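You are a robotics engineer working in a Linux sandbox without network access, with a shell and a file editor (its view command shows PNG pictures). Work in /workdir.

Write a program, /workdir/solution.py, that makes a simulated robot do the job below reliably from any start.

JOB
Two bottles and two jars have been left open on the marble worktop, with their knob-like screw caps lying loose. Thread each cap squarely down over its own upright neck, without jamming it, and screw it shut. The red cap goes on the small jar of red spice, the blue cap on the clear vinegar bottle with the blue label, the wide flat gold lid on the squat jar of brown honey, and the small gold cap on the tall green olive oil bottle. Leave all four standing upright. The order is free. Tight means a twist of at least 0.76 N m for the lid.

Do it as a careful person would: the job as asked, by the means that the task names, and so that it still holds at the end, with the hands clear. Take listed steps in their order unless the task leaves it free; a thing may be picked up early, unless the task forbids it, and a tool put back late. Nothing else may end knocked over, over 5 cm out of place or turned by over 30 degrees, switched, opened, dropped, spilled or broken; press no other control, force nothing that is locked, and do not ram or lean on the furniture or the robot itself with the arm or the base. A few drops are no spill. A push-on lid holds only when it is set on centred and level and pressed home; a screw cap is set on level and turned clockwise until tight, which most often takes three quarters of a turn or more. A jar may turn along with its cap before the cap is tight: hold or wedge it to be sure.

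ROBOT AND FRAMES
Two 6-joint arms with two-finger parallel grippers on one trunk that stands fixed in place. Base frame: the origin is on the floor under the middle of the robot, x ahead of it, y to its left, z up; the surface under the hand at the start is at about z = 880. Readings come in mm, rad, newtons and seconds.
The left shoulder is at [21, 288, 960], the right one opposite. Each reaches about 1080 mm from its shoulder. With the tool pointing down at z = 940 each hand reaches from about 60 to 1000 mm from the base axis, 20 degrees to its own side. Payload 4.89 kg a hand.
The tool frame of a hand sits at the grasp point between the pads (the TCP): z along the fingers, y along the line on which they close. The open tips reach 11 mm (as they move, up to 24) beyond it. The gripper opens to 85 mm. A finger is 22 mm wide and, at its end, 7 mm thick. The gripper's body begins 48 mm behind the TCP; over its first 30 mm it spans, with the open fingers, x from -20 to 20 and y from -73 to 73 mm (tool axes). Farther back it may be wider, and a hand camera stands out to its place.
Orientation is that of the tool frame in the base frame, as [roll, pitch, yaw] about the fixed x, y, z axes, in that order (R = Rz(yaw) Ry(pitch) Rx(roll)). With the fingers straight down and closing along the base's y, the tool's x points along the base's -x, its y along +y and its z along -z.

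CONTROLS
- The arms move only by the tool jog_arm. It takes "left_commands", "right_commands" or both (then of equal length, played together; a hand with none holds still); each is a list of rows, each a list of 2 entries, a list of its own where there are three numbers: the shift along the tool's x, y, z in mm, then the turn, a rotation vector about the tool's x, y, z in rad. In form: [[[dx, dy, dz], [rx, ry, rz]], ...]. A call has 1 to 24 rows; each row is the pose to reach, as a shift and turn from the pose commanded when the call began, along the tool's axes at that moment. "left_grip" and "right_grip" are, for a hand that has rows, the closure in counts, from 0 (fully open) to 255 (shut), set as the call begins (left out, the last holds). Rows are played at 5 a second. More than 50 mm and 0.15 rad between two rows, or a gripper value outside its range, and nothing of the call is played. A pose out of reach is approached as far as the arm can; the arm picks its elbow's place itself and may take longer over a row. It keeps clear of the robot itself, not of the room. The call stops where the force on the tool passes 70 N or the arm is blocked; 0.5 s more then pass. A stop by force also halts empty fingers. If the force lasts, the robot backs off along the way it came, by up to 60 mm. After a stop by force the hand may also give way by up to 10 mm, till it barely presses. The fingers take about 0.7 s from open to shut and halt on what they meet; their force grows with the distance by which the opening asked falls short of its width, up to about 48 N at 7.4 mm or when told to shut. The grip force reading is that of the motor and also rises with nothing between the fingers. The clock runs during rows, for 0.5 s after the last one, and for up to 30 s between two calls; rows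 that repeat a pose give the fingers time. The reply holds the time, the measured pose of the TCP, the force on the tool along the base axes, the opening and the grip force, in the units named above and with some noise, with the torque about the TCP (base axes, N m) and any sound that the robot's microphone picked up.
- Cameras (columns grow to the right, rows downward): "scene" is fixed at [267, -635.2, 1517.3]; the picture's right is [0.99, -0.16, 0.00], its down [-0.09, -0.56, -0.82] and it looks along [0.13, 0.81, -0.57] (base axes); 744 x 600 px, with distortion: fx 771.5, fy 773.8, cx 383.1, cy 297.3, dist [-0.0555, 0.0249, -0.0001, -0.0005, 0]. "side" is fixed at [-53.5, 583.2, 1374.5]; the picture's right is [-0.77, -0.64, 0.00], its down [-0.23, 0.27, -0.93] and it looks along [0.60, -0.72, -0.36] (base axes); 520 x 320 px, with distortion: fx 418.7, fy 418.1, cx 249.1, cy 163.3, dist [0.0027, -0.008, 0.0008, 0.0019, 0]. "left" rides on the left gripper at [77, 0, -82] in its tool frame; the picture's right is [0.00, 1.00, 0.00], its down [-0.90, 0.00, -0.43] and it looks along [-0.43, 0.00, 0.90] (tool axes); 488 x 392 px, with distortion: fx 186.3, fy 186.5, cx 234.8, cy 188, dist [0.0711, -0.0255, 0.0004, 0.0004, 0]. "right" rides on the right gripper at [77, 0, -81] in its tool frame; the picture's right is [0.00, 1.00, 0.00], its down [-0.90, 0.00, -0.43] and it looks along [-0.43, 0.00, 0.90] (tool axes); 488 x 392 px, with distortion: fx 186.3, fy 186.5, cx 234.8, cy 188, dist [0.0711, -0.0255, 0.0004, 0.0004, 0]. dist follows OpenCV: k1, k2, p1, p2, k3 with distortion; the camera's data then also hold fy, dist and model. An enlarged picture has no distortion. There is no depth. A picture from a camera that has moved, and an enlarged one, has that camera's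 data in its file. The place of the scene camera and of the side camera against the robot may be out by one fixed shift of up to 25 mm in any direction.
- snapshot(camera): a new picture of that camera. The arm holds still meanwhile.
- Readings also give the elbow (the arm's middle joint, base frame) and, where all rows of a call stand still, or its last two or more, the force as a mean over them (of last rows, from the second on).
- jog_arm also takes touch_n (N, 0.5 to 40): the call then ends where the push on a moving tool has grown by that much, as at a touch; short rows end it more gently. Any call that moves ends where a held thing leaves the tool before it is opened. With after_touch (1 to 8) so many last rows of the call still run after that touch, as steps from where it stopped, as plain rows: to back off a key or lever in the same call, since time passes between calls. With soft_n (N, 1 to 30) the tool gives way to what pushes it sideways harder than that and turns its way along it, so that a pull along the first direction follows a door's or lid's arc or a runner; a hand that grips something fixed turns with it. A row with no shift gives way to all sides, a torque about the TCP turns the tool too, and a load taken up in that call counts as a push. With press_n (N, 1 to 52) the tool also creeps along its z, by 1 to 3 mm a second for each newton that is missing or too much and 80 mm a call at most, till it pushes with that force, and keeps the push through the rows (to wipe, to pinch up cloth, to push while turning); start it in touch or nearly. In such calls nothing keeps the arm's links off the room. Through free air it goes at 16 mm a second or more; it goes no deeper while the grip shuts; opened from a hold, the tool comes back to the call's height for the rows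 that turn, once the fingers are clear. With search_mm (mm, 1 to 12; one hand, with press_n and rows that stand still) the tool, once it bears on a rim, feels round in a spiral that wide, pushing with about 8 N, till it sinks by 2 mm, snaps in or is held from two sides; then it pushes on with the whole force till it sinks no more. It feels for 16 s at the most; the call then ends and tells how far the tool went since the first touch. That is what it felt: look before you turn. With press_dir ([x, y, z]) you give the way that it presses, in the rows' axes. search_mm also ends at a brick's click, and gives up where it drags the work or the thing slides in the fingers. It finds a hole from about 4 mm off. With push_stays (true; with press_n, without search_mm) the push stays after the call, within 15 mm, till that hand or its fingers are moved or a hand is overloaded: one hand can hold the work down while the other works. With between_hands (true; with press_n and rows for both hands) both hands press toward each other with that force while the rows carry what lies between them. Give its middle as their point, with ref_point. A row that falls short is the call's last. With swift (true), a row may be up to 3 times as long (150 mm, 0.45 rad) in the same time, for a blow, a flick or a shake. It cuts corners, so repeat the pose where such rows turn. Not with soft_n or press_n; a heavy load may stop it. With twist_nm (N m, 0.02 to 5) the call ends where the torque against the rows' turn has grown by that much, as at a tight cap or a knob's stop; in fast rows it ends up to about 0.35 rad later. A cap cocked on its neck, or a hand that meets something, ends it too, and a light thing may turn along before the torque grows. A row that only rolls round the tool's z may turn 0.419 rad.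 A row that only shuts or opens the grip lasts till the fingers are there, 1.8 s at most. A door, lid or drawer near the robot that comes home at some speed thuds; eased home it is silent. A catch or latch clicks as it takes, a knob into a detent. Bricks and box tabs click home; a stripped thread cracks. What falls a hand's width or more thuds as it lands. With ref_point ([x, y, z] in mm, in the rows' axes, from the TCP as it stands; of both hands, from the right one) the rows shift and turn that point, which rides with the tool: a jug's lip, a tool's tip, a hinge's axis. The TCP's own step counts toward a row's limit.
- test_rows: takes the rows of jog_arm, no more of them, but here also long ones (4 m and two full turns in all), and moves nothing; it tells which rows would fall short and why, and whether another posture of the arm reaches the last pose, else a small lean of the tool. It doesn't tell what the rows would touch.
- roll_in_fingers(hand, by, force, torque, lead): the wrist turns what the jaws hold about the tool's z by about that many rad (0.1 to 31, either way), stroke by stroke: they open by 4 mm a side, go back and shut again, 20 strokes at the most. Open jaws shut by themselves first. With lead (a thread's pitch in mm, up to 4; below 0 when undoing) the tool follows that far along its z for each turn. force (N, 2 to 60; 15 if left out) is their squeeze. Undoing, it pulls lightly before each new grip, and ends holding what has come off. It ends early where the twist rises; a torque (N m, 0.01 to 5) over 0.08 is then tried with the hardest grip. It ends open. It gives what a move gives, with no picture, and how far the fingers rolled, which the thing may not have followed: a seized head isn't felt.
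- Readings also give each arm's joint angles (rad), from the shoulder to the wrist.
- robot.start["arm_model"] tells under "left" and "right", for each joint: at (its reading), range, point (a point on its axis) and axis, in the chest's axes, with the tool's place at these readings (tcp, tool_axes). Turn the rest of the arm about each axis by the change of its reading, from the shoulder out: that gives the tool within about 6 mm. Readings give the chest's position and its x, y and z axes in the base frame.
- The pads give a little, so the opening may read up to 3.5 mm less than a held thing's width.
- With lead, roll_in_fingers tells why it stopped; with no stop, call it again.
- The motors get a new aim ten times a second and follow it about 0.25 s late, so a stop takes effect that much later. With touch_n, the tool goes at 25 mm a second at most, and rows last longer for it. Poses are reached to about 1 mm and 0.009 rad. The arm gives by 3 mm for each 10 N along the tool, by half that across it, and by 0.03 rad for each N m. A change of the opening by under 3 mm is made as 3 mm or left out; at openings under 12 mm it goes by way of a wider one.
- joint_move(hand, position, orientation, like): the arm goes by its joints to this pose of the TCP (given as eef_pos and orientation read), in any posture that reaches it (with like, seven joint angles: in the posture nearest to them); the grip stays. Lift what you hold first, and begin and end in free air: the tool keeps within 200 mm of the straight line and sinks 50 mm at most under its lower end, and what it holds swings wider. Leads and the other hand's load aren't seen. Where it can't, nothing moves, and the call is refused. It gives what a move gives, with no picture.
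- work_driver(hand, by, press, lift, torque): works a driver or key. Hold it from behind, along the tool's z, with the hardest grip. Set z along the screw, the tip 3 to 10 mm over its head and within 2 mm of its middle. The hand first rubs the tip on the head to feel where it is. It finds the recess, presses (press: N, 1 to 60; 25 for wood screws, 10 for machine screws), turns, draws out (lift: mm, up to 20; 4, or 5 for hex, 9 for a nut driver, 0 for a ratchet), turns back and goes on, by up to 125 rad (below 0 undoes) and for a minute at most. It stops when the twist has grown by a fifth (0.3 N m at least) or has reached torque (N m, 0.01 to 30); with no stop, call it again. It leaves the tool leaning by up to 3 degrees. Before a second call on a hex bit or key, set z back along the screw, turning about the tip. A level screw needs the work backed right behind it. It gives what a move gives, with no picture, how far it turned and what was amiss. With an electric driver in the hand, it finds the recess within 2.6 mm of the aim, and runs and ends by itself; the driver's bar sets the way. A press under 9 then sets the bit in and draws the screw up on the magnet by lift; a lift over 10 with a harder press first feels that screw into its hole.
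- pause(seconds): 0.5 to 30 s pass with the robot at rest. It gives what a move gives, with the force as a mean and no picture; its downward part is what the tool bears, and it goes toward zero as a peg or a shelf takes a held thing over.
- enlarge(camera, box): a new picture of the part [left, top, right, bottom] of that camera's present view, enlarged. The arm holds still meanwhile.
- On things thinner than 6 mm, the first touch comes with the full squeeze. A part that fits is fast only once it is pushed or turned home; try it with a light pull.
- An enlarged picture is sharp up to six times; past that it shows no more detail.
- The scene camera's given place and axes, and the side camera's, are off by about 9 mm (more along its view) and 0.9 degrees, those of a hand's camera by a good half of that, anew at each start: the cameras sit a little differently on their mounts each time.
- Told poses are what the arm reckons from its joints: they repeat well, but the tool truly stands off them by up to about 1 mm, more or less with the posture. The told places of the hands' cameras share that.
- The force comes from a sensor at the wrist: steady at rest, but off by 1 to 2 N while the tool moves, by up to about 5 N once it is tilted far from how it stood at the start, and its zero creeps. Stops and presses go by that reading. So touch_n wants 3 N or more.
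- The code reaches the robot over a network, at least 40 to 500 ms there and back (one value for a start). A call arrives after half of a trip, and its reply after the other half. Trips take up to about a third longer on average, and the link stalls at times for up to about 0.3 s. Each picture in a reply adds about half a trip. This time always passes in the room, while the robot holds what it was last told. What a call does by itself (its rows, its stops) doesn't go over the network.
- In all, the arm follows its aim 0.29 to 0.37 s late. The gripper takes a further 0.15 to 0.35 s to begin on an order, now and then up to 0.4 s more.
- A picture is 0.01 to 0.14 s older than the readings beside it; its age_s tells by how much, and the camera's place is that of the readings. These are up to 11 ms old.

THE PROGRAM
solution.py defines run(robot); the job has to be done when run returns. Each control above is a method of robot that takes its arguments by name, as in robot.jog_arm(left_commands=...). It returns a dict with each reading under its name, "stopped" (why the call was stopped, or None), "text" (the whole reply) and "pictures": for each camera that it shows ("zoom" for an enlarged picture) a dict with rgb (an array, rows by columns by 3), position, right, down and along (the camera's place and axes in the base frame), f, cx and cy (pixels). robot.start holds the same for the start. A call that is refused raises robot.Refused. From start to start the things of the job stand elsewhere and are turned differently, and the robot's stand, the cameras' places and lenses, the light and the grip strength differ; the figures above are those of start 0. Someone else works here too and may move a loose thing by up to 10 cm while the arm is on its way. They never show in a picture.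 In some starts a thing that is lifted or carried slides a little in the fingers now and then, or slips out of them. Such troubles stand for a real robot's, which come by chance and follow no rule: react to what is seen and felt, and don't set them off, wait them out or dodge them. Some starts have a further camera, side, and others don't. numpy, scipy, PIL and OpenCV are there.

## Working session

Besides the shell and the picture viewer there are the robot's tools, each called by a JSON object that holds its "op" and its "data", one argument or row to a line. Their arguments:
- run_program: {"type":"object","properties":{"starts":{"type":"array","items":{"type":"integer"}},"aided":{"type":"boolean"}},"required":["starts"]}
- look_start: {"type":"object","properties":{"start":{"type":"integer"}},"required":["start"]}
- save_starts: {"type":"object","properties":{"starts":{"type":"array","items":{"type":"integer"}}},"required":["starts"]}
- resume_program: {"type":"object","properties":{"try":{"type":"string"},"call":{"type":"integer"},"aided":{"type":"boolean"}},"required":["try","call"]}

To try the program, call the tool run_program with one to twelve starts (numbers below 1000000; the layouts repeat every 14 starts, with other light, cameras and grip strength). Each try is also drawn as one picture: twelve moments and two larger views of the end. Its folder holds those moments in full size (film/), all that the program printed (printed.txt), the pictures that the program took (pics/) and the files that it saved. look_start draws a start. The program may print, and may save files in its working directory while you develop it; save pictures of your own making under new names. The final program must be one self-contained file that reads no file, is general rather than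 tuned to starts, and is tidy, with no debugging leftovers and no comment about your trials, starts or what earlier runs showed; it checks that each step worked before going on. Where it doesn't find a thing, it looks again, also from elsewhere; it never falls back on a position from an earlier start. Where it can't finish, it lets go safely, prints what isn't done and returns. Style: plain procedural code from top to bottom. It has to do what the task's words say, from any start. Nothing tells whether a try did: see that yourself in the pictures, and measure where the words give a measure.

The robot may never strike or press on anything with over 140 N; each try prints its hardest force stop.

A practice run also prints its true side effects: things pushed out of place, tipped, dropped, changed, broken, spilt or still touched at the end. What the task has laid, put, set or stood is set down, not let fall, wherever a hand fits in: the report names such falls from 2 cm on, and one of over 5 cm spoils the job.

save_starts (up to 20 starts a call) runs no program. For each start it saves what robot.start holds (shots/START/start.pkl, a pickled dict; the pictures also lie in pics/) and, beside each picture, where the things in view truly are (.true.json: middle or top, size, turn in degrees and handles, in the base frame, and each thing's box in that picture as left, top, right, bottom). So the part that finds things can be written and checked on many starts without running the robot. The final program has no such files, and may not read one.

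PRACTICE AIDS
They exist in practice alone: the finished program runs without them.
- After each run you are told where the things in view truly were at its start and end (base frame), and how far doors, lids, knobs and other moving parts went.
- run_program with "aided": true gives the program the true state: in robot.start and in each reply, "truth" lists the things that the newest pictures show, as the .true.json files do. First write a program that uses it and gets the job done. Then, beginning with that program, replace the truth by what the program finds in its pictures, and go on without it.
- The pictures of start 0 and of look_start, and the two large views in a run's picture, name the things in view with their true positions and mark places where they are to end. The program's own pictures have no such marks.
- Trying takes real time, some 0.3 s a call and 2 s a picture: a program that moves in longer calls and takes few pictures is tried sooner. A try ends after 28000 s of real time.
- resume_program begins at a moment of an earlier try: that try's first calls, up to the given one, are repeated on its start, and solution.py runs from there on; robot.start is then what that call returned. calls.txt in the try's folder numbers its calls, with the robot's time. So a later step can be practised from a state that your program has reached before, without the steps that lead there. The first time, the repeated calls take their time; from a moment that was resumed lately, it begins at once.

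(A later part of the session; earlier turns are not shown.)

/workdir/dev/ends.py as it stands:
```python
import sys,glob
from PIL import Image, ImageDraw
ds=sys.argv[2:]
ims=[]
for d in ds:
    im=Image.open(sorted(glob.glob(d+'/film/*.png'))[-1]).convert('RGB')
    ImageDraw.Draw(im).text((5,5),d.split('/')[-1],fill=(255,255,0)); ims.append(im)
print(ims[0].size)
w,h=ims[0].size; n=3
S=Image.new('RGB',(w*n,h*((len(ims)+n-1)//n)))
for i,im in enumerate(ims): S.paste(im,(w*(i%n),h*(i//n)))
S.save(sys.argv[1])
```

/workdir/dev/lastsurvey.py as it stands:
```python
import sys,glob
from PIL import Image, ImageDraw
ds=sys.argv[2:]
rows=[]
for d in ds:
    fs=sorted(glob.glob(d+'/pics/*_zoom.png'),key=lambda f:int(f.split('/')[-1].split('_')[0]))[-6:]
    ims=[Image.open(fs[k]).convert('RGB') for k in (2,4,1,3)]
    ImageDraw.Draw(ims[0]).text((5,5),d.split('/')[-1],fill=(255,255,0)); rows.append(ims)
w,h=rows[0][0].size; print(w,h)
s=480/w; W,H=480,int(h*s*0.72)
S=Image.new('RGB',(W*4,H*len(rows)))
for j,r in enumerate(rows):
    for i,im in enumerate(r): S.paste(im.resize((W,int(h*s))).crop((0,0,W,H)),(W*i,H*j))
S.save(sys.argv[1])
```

View /workdir/dev/m_ends2.png

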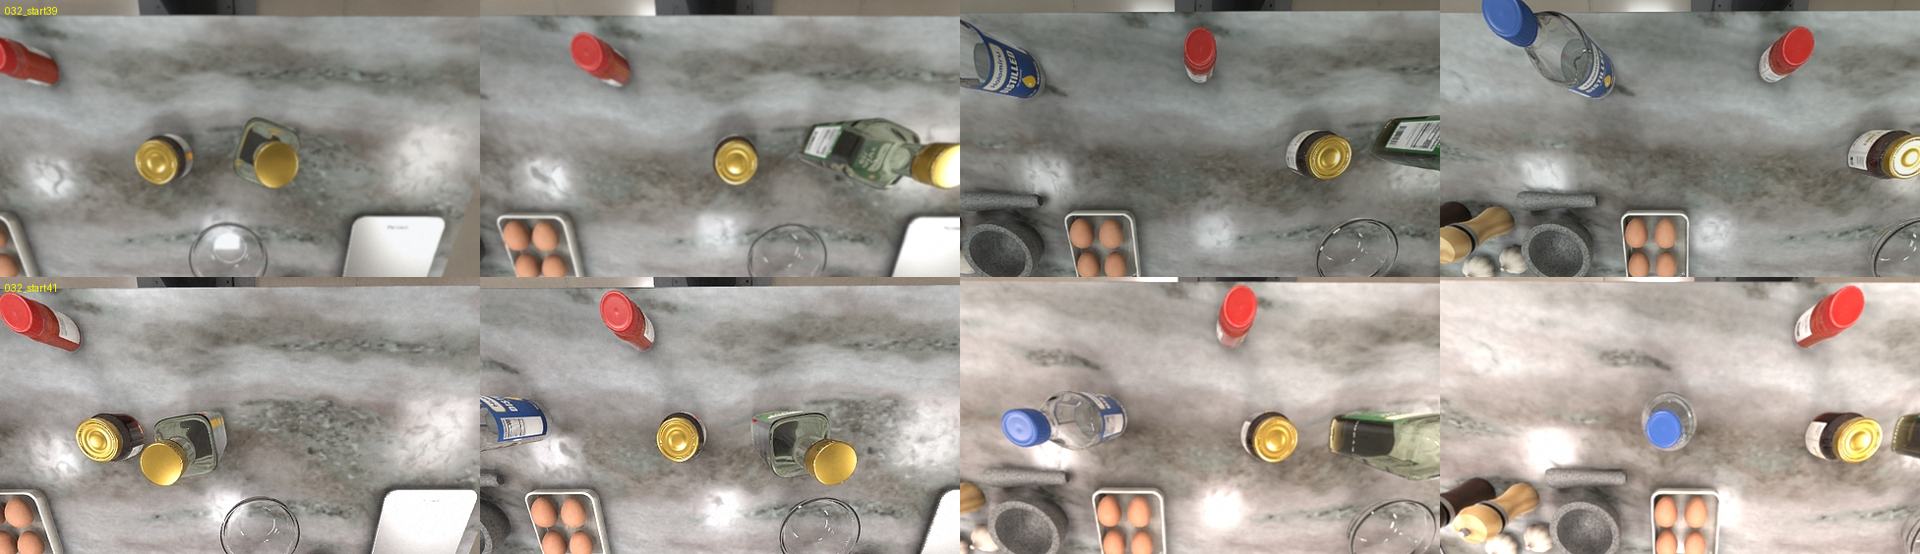

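{"op": "run_program", "data": {
  "starts": [42,43,45,46,47,48,49]
}}

```text
start 42: the program ran to its end; ended at 938 s after 519 calls; force stops 0; side effects: none; picture: runs/033_start42/film.png
truly, at the start (base frame, mm): spice jar middle [447.0, -11.0, 930.0], turned 130.0 degrees; honey jar middle [536.0, 95.0, 928.0], turned -90.0 degrees; bottle of white vinegar middle [492.0, -223.0, 996.0], turned 58.0 degrees; olive oil bottle middle [522.0, 183.0, 1024.0], turned -110.0 degrees; lid middle [380.0, 270.0, 890.0], turned 90.0 degrees; lid middle [370.0, -100.0, 889.0], turned 90.0 degrees; lid middle [380.0, 150.0, 887.0], turned 90.0 degrees; lid middle [370.0, 40.0, 889.0], turned 90.0 degrees
truly, at the end (base frame, mm): spice jar middle [447.0, -12.0, 930.0], turned 124.0 degrees; honey jar middle [535.0, 96.0, 928.0], turned -92.0 degrees; bottle of white vinegar middle [491.0, -225.0, 996.0], turned 56.0 degrees; olive oil bottle middle [507.0, 222.0, 1024.0], turned -111.0 degrees; lid middle [507.0, 222.0, 1161.0], turned 178.0 degrees; pepper mill top middle [600.0, -590.0, 1009.0], turned to 0.0 degrees (shut 0.0, open 360.0); salt mill top middle [610.0, -510.0, 1009.0], turned to 0.0 degrees (shut 0.0, open 360.0); lid middle [491.0, -225.0, 1107.0], turned 157.0 degrees
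truly, parts that move: salt mill top turns from 0 (shut) to 360 (open) degrees: 0 at the start, 0 to 0 on the way, 0 at the end; dial turns from 0 (shut) to 355 (open) degrees: 0 at the start, 0 to 0 on the way, 0 at the end; pepper mill top turns from 0 (shut) to 360 (open) degrees: 0 at the start, 0 to 0 on the way, 0 at the end; garlic press lever turns from 0 (shut) to 140 (open) degrees: -0 at the start, -0 to -0 on the way, -0 at the end
The blue cap is tight on the vinegar bottle.
The red cap is tight on the spice jar.
The small gold cap is tight on the oil bottle.
The gold lid is tight on the honey jar.

start 43: the program ran to its end; ended at 1017 s after 491 calls; force stops 0; side effects: none; picture: runs/033_start43/film.png
truly, at the start (base frame, mm): spice jar middle [459.0, -149.0, 930.0], turned 146.0 degrees; honey jar middle [511.0, -24.0, 928.0], turned 99.0 degrees; bottle of white vinegar middle [521.0, -358.0, 996.0], turned -21.0 degrees; olive oil bottle middle [529.0, 199.0, 1024.0], turned -112.0 degrees; lid middle [380.0, 170.0, 890.0], turned 90.0 degrees; lid middle [380.0, 50.0, 887.0], turned 90.0 degrees; lid middle [370.0, -200.0, 889.0], turned 90.0 degrees; lid middle [370.0, -60.0, 889.0], turned 90.0 degrees
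truly, at the end (base frame, mm): spice jar middle [459.0, -148.0, 930.0], turned 144.0 degrees; honey jar middle [510.0, -23.0, 928.0], turned 98.0 degrees; bottle of white vinegar middle [520.0, -356.0, 996.0], turned -26.0 degrees; olive oil bottle middle [527.0, 200.0, 1024.0], turned -112.0 degrees; lid middle [520.0, -356.0, 1107.0], turned 151.0 degrees; salt mill top middle [610.0, -610.0, 1009.0], turned to 0.0 degrees (shut 0.0, open 360.0); lid middle [527.0, 200.0, 1161.0], turned -170.0 degrees; pepper mill top middle [600.0, -690.0, 1009.0], turned to 0.0 degrees (shut 0.0, open 360.0)
truly, parts that move: dial turns from 0 (shut) to 355 (open) degrees: 0 at the start, 0 to 0 on the way, 0 at the end; salt mill top turns from 0 (shut) to 360 (open) degrees: 0 at the start, 0 to 0 on the way, 0 at the end; pepper mill top turns from 0 (shut) to 360 (open) degrees: 0 at the start, 0 to 0 on the way, 0 at the end; kitchen scale tare button slides from 0 (shut) to 2 (open) mm: -0 at the start, -0 to -0 on the way, -0 at the end
The blue cap is tight on the vinegar bottle.
The red cap is tight on the spice jar.
The small gold cap is tight on the oil bottle.
The gold lid is tight on the honey jar.

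start 45: the program ran to its end; ended at 1037 s after 490 calls; force stops 0; side effects: none; picture: runs/033_start45/film.png
truly, at the start (base frame, mm): spice jar middle [499.0, -87.0, 930.0], turned 11.0 degrees; honey jar middle [513.0, 16.0, 928.0], turned 170.0 degrees; bottle of white vinegar middle [448.0, -413.0, 996.0], turned -90.0 degrees; olive oil bottle middle [526.0, 219.0, 1024.0], turned 105.0 degrees; lid middle [380.0, 170.0, 890.0], turned 90.0 degrees; lid middle [380.0, 50.0, 887.0], turned 90.0 degrees; lid middle [370.0, -200.0, 889.0], turned 90.0 degrees
truly, at the end (base frame, mm): spice jar middle [499.0, -87.0, 930.0], turned -6.0 degrees; honey jar middle [513.0, 16.0, 928.0], turned 168.0 degrees; bottle of white vinegar middle [448.0, -413.0, 996.0], turned -92.0 degrees; olive oil bottle middle [525.0, 219.0, 1024.0], turned 104.0 degrees; lid middle [448.0, -413.0, 1107.0], turned 145.0 degrees; lid middle [525.0, 219.0, 1161.0], turned -178.0 degrees; salt mill top middle [610.0, -610.0, 1009.0], turned to 0.0 degrees (shut 0.0, open 360.0); pepper mill top middle [600.0, -690.0, 1009.0], turned to 0.0 degrees (shut 0.0, open 360.0)
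truly, parts that move: dial turns from 0 (shut) to 355 (open) degrees: 0 at the start, 0 to 0 on the way, 0 at the end; salt mill top turns from 0 (shut) to 360 (open) degrees: 0 at the start, 0 to 0 on the way, 0 at the end; pepper mill top turns from 0 (shut) to 360 (open) degrees: 0 at the start, 0 to 0 on the way, 0 at the end; kitchen scale tare button slides from 0 (shut) to 2 (open) mm: -0 at the start, -0 to -0 on the way, -0 at the end
The blue cap is tight on the vinegar bottle.
The red cap is tight on the spice jar.
The small gold cap is tight on the oil bottle.
The gold lid is tight on the honey jar.

start 46: the program ran to its end; ended at 919 s after 477 calls; force stops 0; side effects: none; picture: runs/033_start46/film.png
truly, at the start (base frame, mm): spice jar middle [442.0, -123.0, 930.0], turned 27.0 degrees; honey jar middle [474.0, 6.0, 928.0], turned -170.0 degrees; bottle of white vinegar middle [449.0, -247.0, 996.0], turned 113.0 degrees; olive oil bottle middle [494.0, 206.0, 1024.0], turned 177.0 degrees; lid middle [380.0, 100.0, 887.0], turned 90.0 degrees; lid middle [380.0, 220.0, 890.0], turned 90.0 degrees; lid middle [370.0, -10.0, 889.0], turned 90.0 degrees; lid middle [370.0, -150.0, 889.0], turned 90.0 degrees
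truly, at the end (base frame, mm): spice jar middle [444.0, -125.0, 930.0], turned 24.0 degrees; honey jar middle [473.0, 7.0, 928.0], turned -172.0 degrees; bottle of white vinegar middle [448.0, -246.0, 996.0], turned 104.0 degrees; olive oil bottle middle [492.0, 207.0, 1024.0], turned 177.0 degrees; lid middle [448.0, -246.0, 1107.0], turned 146.0 degrees; lid middle [492.0, 207.0, 1161.0], turned -171.0 degrees; salt mill top middle [610.0, -560.0, 1009.0], turned to 0.0 degrees (shut 0.0, open 360.0); pepper mill top middle [600.0, -640.0, 1009.0], turned to 0.0 degrees (shut 0.0, open 360.0)
truly, parts that move: dial turns from 0 (shut) to 355 (open) degrees: 0 at the start, 0 to 0 on the way, 0 at the end; salt mill top turns from 0 (shut) to 360 (open) degrees: 0 at the start, 0 to 0 on the way, 0 at the end; pepper mill top turns from 0 (shut) to 360 (open) degrees: 0 at the start, 0 to 0 on the way, 0 at the end; garlic press lever turns from 0 (shut) to 140 (open) degrees: -0 at the start, -0 to -0 on the way, -0 at the end
The blue cap is tight on the vinegar bottle.
The red cap is tight on the spice jar.
The small gold cap is tight on the oil bottle.
The gold lid is tight on the honey jar.

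start 47: the program ran to its end; ended at 911 s after 498 calls; force stops 0; side effects: none; picture: runs/033_start47/film.png
truly, at the start (base frame, mm): spice jar middle [438.0, -89.0, 930.0], turned -4.0 degrees; honey jar middle [425.0, 116.0, 928.0], turned -168.0 degrees; bottle of white vinegar middle [442.0, -307.0, 996.0], turned 134.0 degrees; olive oil bottle middle [494.0, 224.0, 1024.0], turned 94.0 degrees; lid middle [330.0, 220.0, 890.0], turned 90.0 degrees; lid middle [330.0, 100.0, 887.0], turned 90.0 degrees; lid middle [320.0, -10.0, 889.0], turned 90.0 degrees; lid middle [320.0, -150.0, 889.0], turned 90.0 degrees
truly, at the end (base frame, mm): spice jar middle [439.0, -90.0, 930.0], turned -6.0 degrees; honey jar middle [424.0, 115.0, 928.0], turned -176.0 degrees; bottle of white vinegar middle [442.0, -308.0, 996.0], turned 132.0 degrees; olive oil bottle middle [493.0, 222.0, 1024.0], turned 94.0 degrees; lid middle [442.0, -308.0, 1107.0], turned 180.0 degrees; salt mill top middle [560.0, -560.0, 1009.0], turned to 0.0 degrees (shut 0.0, open 360.0); pepper mill top middle [550.0, -640.0, 1009.0], turned to 0.0 degrees (shut 0.0, open 360.0); lid middle [493.0, 222.0, 1161.0], turned -175.0 degrees; salt mill middle [560.0, -560.0, 934.0], turned 90.0 degrees; pepper mill middle [550.0, -640.0, 934.0], turned 90.0 degrees
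truly, parts that move: dial turns from 0 (shut) to 355 (open) degrees: 0 at the start, 0 to 0 on the way, 0 at the end; garlic press lever turns from 0 (shut) to 140 (open) degrees: -0 at the start, -0 to -0 on the way, -0 at the end; salt mill top turns from 0 (shut) to 360 (open) degrees: 0 at the start, 0 to 0 on the way, 0 at the end; pepper mill top turns from 0 (shut) to 360 (open) degrees: 0 at the start, 0 to 0 on the way, 0 at the end
Trouble: the blue cap has slipped out of the fingers
The blue cap is tight on the vinegar bottle.
The red cap is tight on the spice jar.
The small gold cap is tight on the oil bottle.
The gold lid is tight on the honey jar.

start 48: the program ran to its end; ended at 1126 s after 502 calls; force stops 0; side effects: none; picture: runs/033_start48/film.png
truly, at the start (base frame, mm): spice jar middle [425.0, -143.0, 930.0], turned 20.0 degrees; honey jar middle [496.0, 22.0, 928.0], turned -7.0 degrees; bottle of white vinegar middle [411.0, -436.0, 996.0], turned 111.0 degrees; olive oil bottle middle [441.0, 154.0, 1024.0], turned 99.0 degrees; lid middle [330.0, 50.0, 887.0], turned 90.0 degrees; lid middle [330.0, 170.0, 890.0], turned 90.0 degrees
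truly, at the end (base frame, mm): spice jar middle [425.0, -143.0, 930.0], turned 20.0 degrees; honey jar middle [495.0, 22.0, 928.0], turned -9.0 degrees; bottle of white vinegar middle [412.0, -435.0, 996.0], turned 110.0 degrees; olive oil bottle middle [427.0, 193.0, 1024.0], turned 98.0 degrees; lid middle [412.0, -435.0, 1107.0], turned 129.0 degrees; salt mill top middle [560.0, -610.0, 1009.0], turned to 0.0 degrees (shut 0.0, open 360.0); lid middle [427.0, 193.0, 1161.0], turned -170.0 degrees; pepper mill top middle [550.0, -690.0, 1009.0], turned to 0.0 degrees (shut 0.0, open 360.0); salt mill middle [560.0, -610.0, 934.0], turned 90.0 degrees
truly, parts that move: dial turns from 0 (shut) to 355 (open) degrees: 0 at the start, 0 to 0 on the way, 0 at the end; garlic press lever turns from 0 (shut) to 140 (open) degrees: -0 at the start, -0 to -0 on the way, -0 at the end; salt mill top turns from 0 (shut) to 360 (open) degrees: 0 at the start, 0 to 0 on the way, 0 at the end; pepper mill top turns from 0 (shut) to 360 (open) degrees: 0 at the start, 0 to 0 on the way, 0 at the end
The blue cap is tight on the vinegar bottle.
The red cap is tight on the spice jar.
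The small gold cap is tight on the oil bottle.
The gold lid is tight on the honey jar.

start 49: the program ran to its end; ended at 993 s after 485 calls; force stops 0; side effects: none; picture: runs/033_start49/film.png
truly, at the start (base frame, mm): spice jar middle [420.0, -23.0, 930.0], turned -122.0 degrees; honey jar middle [512.0, 136.0, 928.0], turned 77.0 degrees; bottle of white vinegar middle [478.0, -279.0, 996.0], turned -65.0 degrees; olive oil bottle middle [509.0, 303.0, 1024.0], turned 57.0 degrees; lid middle [380.0, 150.0, 887.0], turned 90.0 degrees; lid middle [380.0, 270.0, 890.0], turned 90.0 degrees; lid middle [370.0, 40.0, 889.0], turned 90.0 degrees
truly, at the end (base frame, mm): spice jar middle [422.0, -24.0, 930.0], turned -123.0 degrees; honey jar middle [511.0, 136.0, 928.0], turned 72.0 degrees; bottle of white vinegar middle [478.0, -280.0, 996.0], turned -66.0 degrees; olive oil bottle middle [509.0, 304.0, 1024.0], turned 56.0 degrees; lid middle [509.0, 304.0, 1161.0], turned -175.0 degrees; lid middle [478.0, -280.0, 1107.0], turned 152.0 degrees; pepper mill top middle [600.0, -590.0, 1009.0], turned to 0.0 degrees (shut 0.0, open 360.0); salt mill top middle [610.0, -510.0, 1009.0], turned to 0.0 degrees (shut 0.0, open 360.0)
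truly, parts that move: salt mill top turns from 0 (shut) to 360 (open) degrees: 0 at the start, 0 to 0 on the way, 0 at the end; dial turns from 0 (shut) to 355 (open) degrees: 0 at the start, 0 to 0 on the way, 0 at the end; pepper mill top turns from 0 (shut) to 360 (open) degrees: 0 at the start, 0 to 0 on the way, 0 at the end
The blue cap is tight on the vinegar bottle.
The red cap is tight on the spice jar.
The small gold cap is tight on the oil bottle.
The gold lid is tight on the honey jar.
```

```bash
cd /workdir; cat dev/src/[a-h]_*.py | cmp - solution.py && echo "solution.py = clean build"; python3 dev/ends.py dev/m_ends3.png runs/033_*; python3 dev/lastsurvey.py dev/m_ends4.png runs/033_*; awk '{print $4}' runs/033_start47/calls.txt | uniq -c | awk '{printf "%s%s ", $1, substr($2,1,2)}' | cut -c1-700; echo; ls runs/033_start47/pics | grep png | tr '\n' ' ' | cut -c1-700; grep -l "" runs/*_start2/printed.txt runs/*_start16/printed.txt runs/*_start30/printed.txt 2>/dev/null; ls -d runs/*_start2 runs/*_start16 runs/*_start30 shots/2 shots/16 2>/dev/null
```

```text
solution.py = clean build
(640, 400)
488 392
1jo 2en 1jo 2en 1jo 2en 1jo 2en 1jo 2en 1jo 2en 1jo 2en 2jo 2en 1jo 2en 1jo 2en 2jo 1en 1jo 1en 1jo 1en 2jo 1en 1jo 1en 1jo 1en 1jo 1en 12jo 2en 1jo 2en 1jo 2en 2jo 1en 5jo 1en 13jo 2en 1jo 2en 1jo 2en 2jo 6jo 5jo 1en 5jo 1en 36jo 6jo 1jo 2en 1jo 2en 1jo 2en 2jo 1en 8jo 1en 16jo 2en 1jo 2en 1jo 2en 2jo 4jo 5jo 1en 7jo 1en 42jo 4jo 1jo 2en 1jo 2en 1jo 2en 2jo 1en 9jo 1en 14jo 2en 1jo 2en 1jo 2en 2jo 6jo 5jo 1en 5jo 1en 39jo 6jo 1jo 2en 1jo 2en 1jo 2en 2jo 1en 7jo 1en 15jo 2en 1jo 2en 1jo 2en 2jo 5jo 5jo 1en 5jo 1en 40jo 5jo 2jo 2en 1jo 2en 1jo 2en 2jo 

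000_left.png 000_right.png 000_scene.png 000_side.png 002_zoom.png 003_zoom.png 005_zoom.png 006_zoom.png 009_zoom.png 010_zoom.png 012_zoom.png 013_zoom.png 016_zoom.png 017_zoom.png 019_zoom.png 020_zoom.png 023_zoom.png 024_zoom.png 028_zoom.png 029_zoom.png 031_zoom.png 032_zoom.png 035_zoom.png 036_zoom.png 040_zoom.png 042_zoom.png 045_zoom.png 049_zoom.png 051_zoom.png 054_zoom.png 056_zoom.png 073_zoom.png 074_zoom.png 077_zoom.png 078_zoom.png 080_zoom.png 081_zoom.png 085_zoom.png 093_zoom.png 110_zoom.png 111_zoom.png 114_zoom.png 115_zoom.png 117_zoom.png 118_zoom.png 135_zoom.png 142_zoom.png 193_zoom.png 194_zoom.png 196_zoom.png 197_zoom.png 199_zoom.png 200_zoom.png 203_zoom.
```

View /workdir/dev/m_ends3.png

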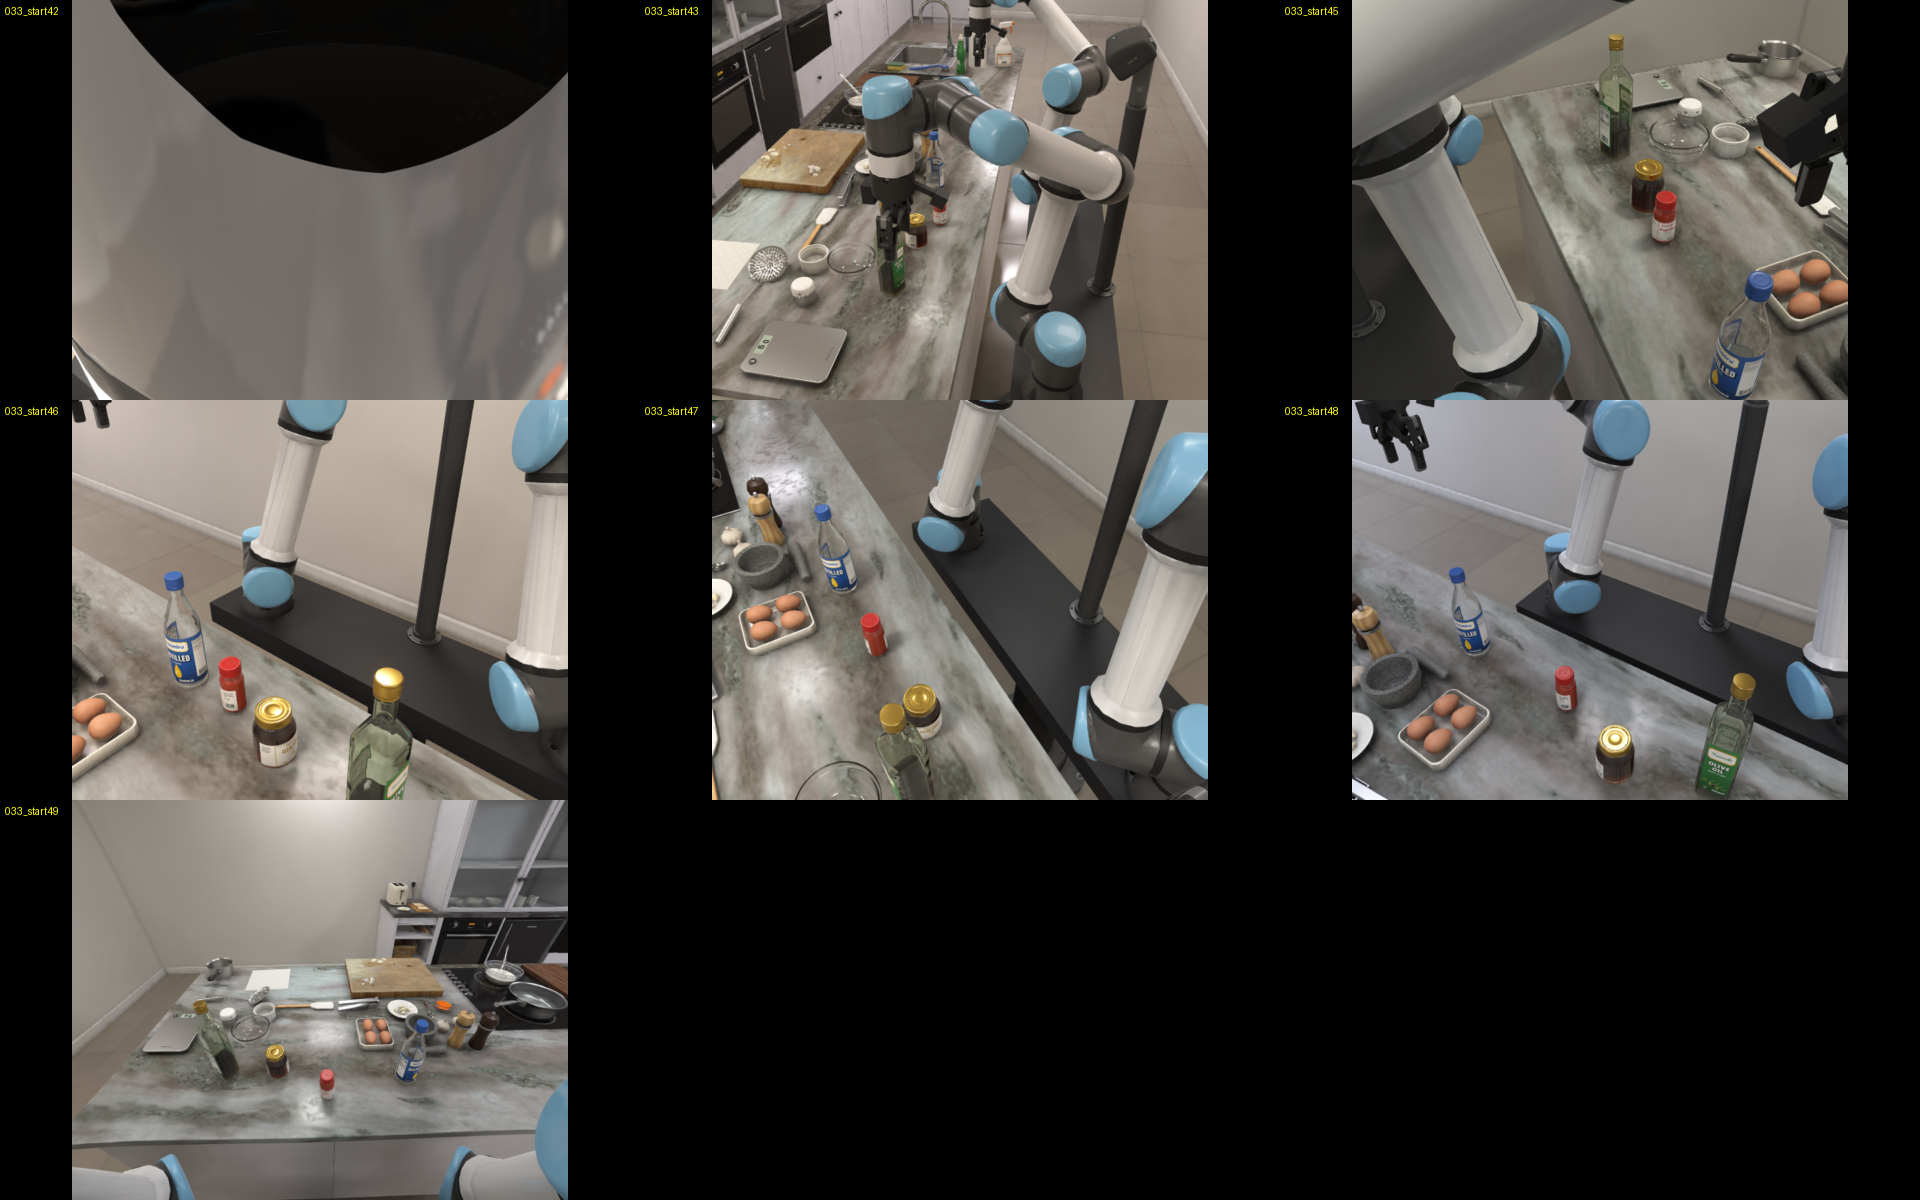

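View /workdir/dev/m_ends4.png

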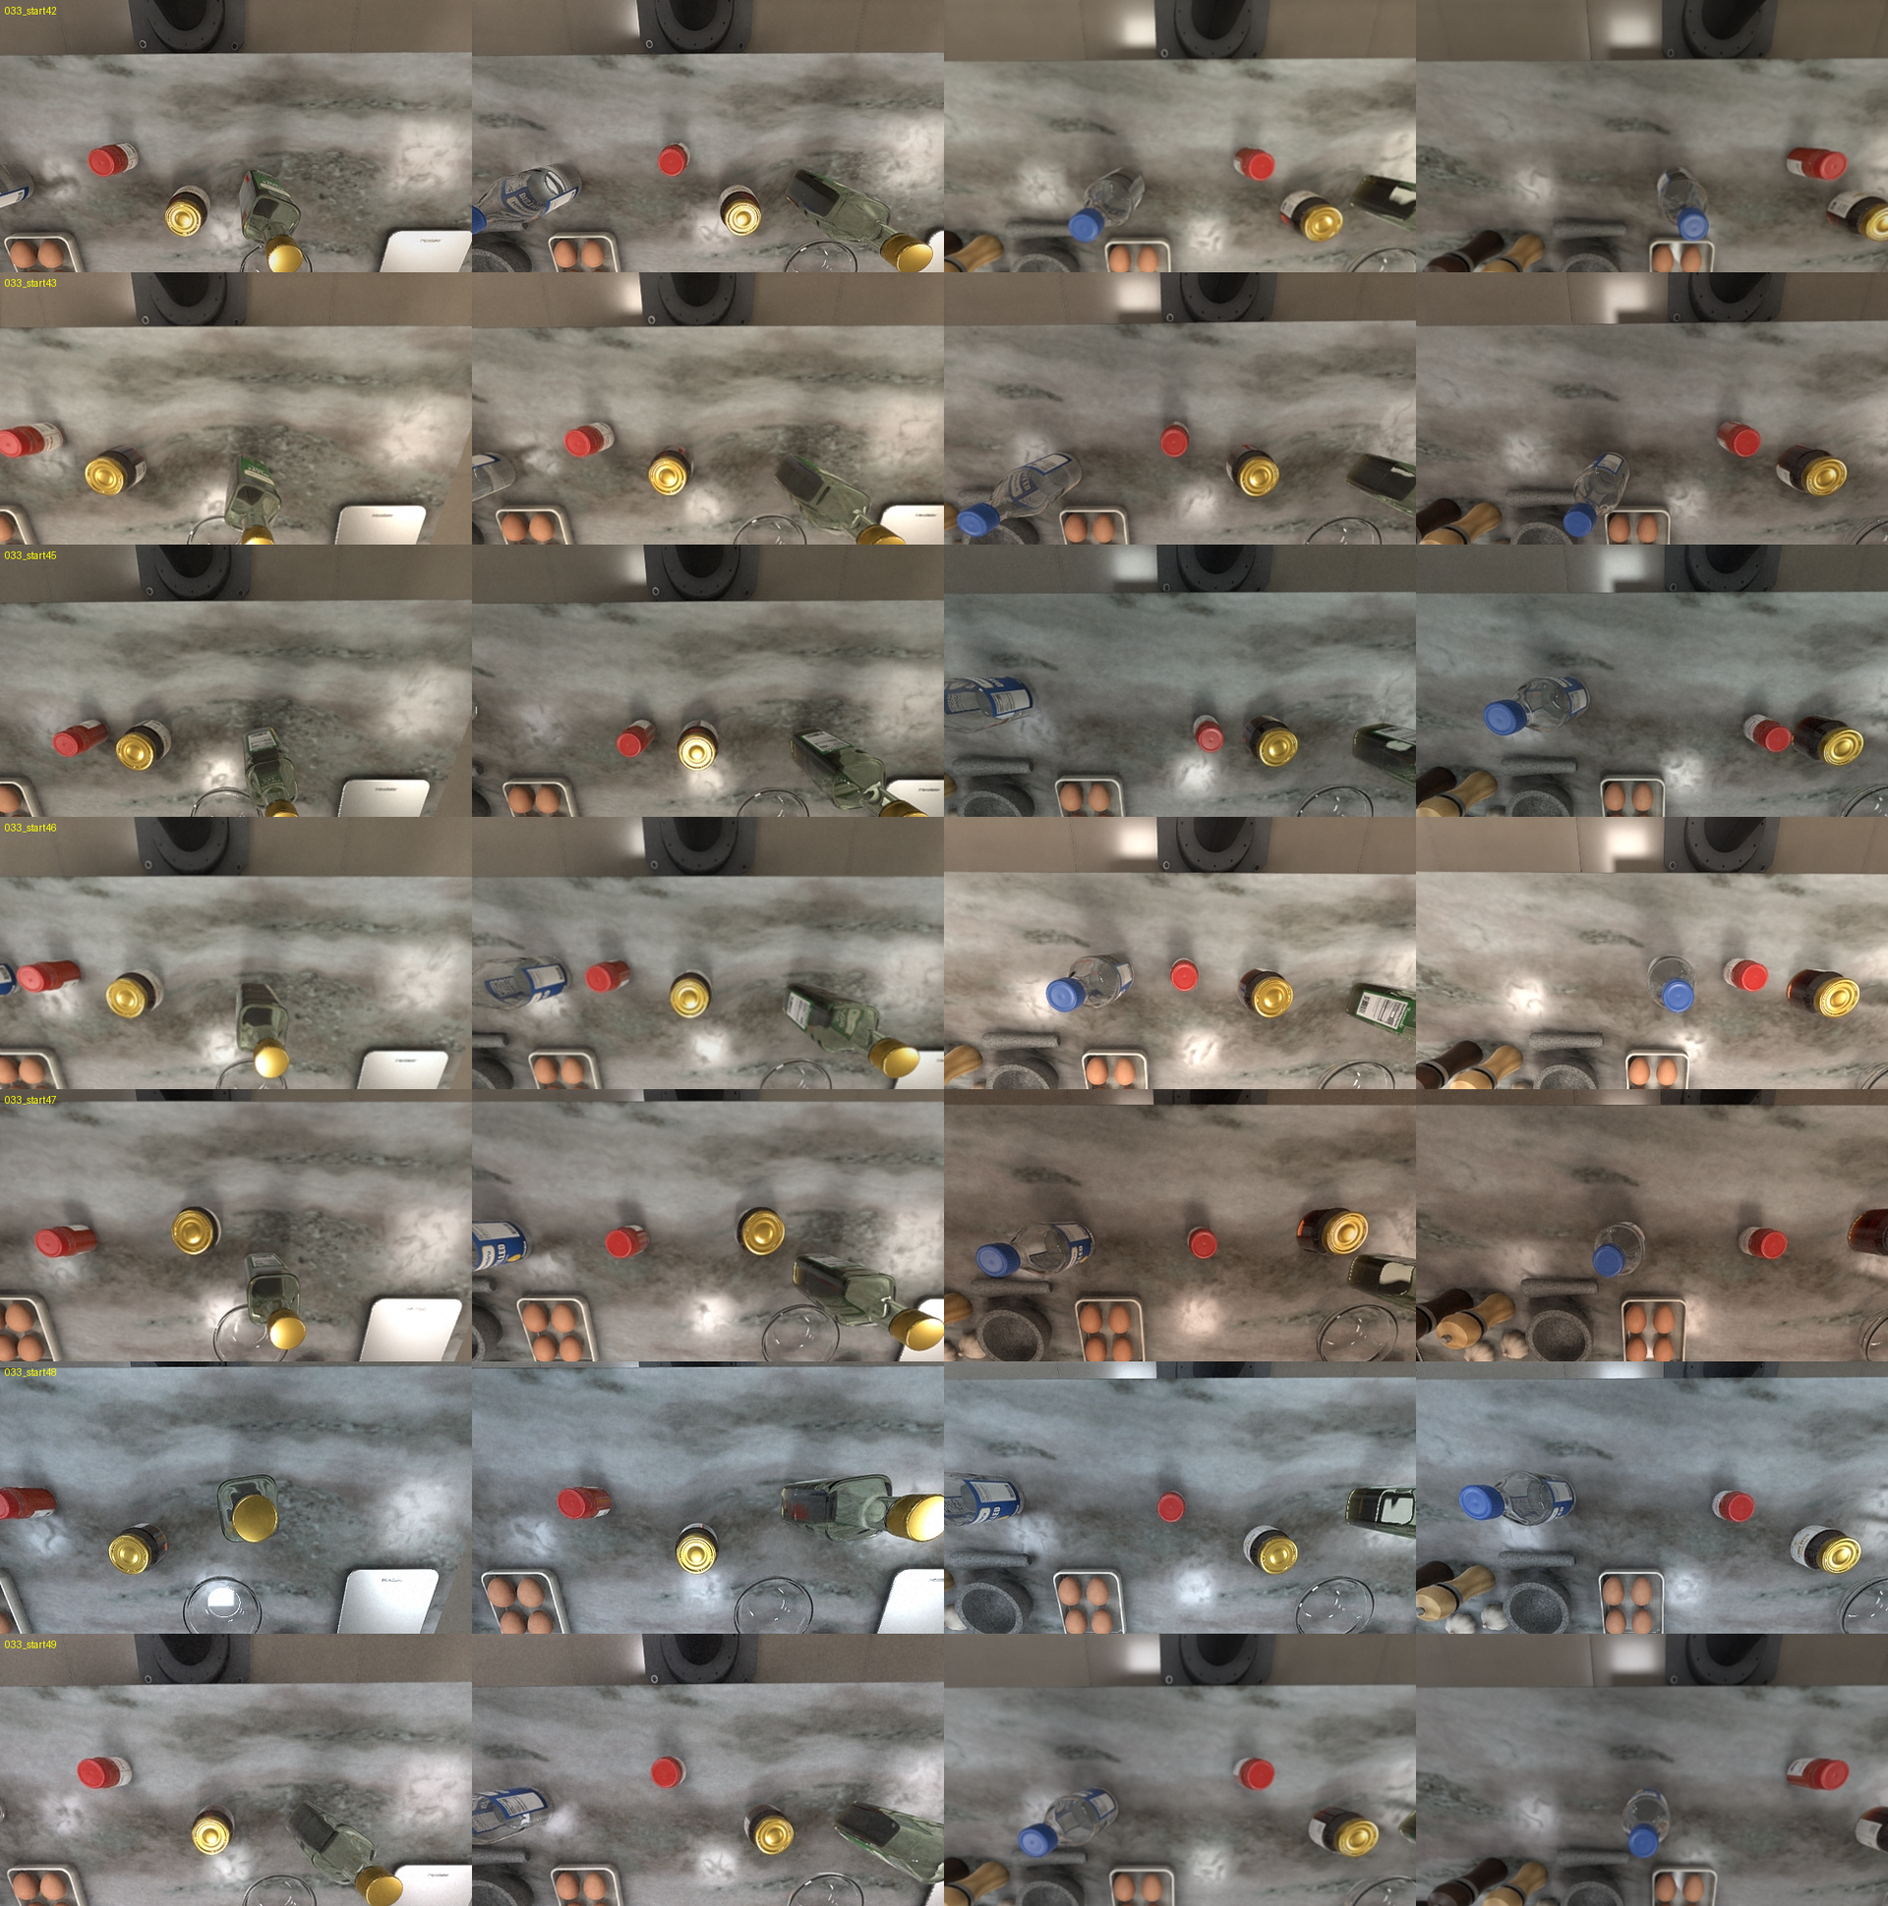

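{"op": "run_program", "data": {
  "starts": [44]
}}

```text
start 44: the simulator could not run this start; take another
```

```bash
cd /workdir; python3 - <<'E'
from PIL import Image, ImageDraw
d='runs/033_start47/pics/'
ns=['029','032','056','074','078','081']
S=Image.new('RGB',(488*3,392*2))
for i,n in enumerate(ns):
    im=Image.open(d+n+'_zoom.png').convert('RGB'); ImageDraw.Draw(im).text((5,5),n+(' before' if i<3 else ' after slip'),fill=(255,255,0)); S.paste(im,(488*(i%3),392*(i//3)))
S.save('dev/m_slip47.png')
E
sed -n 50,68p runs/033_start47/calls.txt
```

```text
50 80.3 s jog_arm
51 81.4 s jog_arm
52 84.7 s jog_arm
53 86.8 s jog_arm
54 88.3 s jog_arm
55 90.2 s jog_arm
56 91.5 s jog_arm
57 94.4 s jog_arm
58 98.1 s jog_arm
59 101.2 s jog_arm
60 101.3 s enlarge
61 101.4 s enlarge
62 103.3 s jog_arm
63 103.3 s enlarge
64 103.4 s enlarge
65 105.4 s jog_arm
66 105.4 s enlarge
67 105.5 s enlarge
68 112.4 s jog_arm
```

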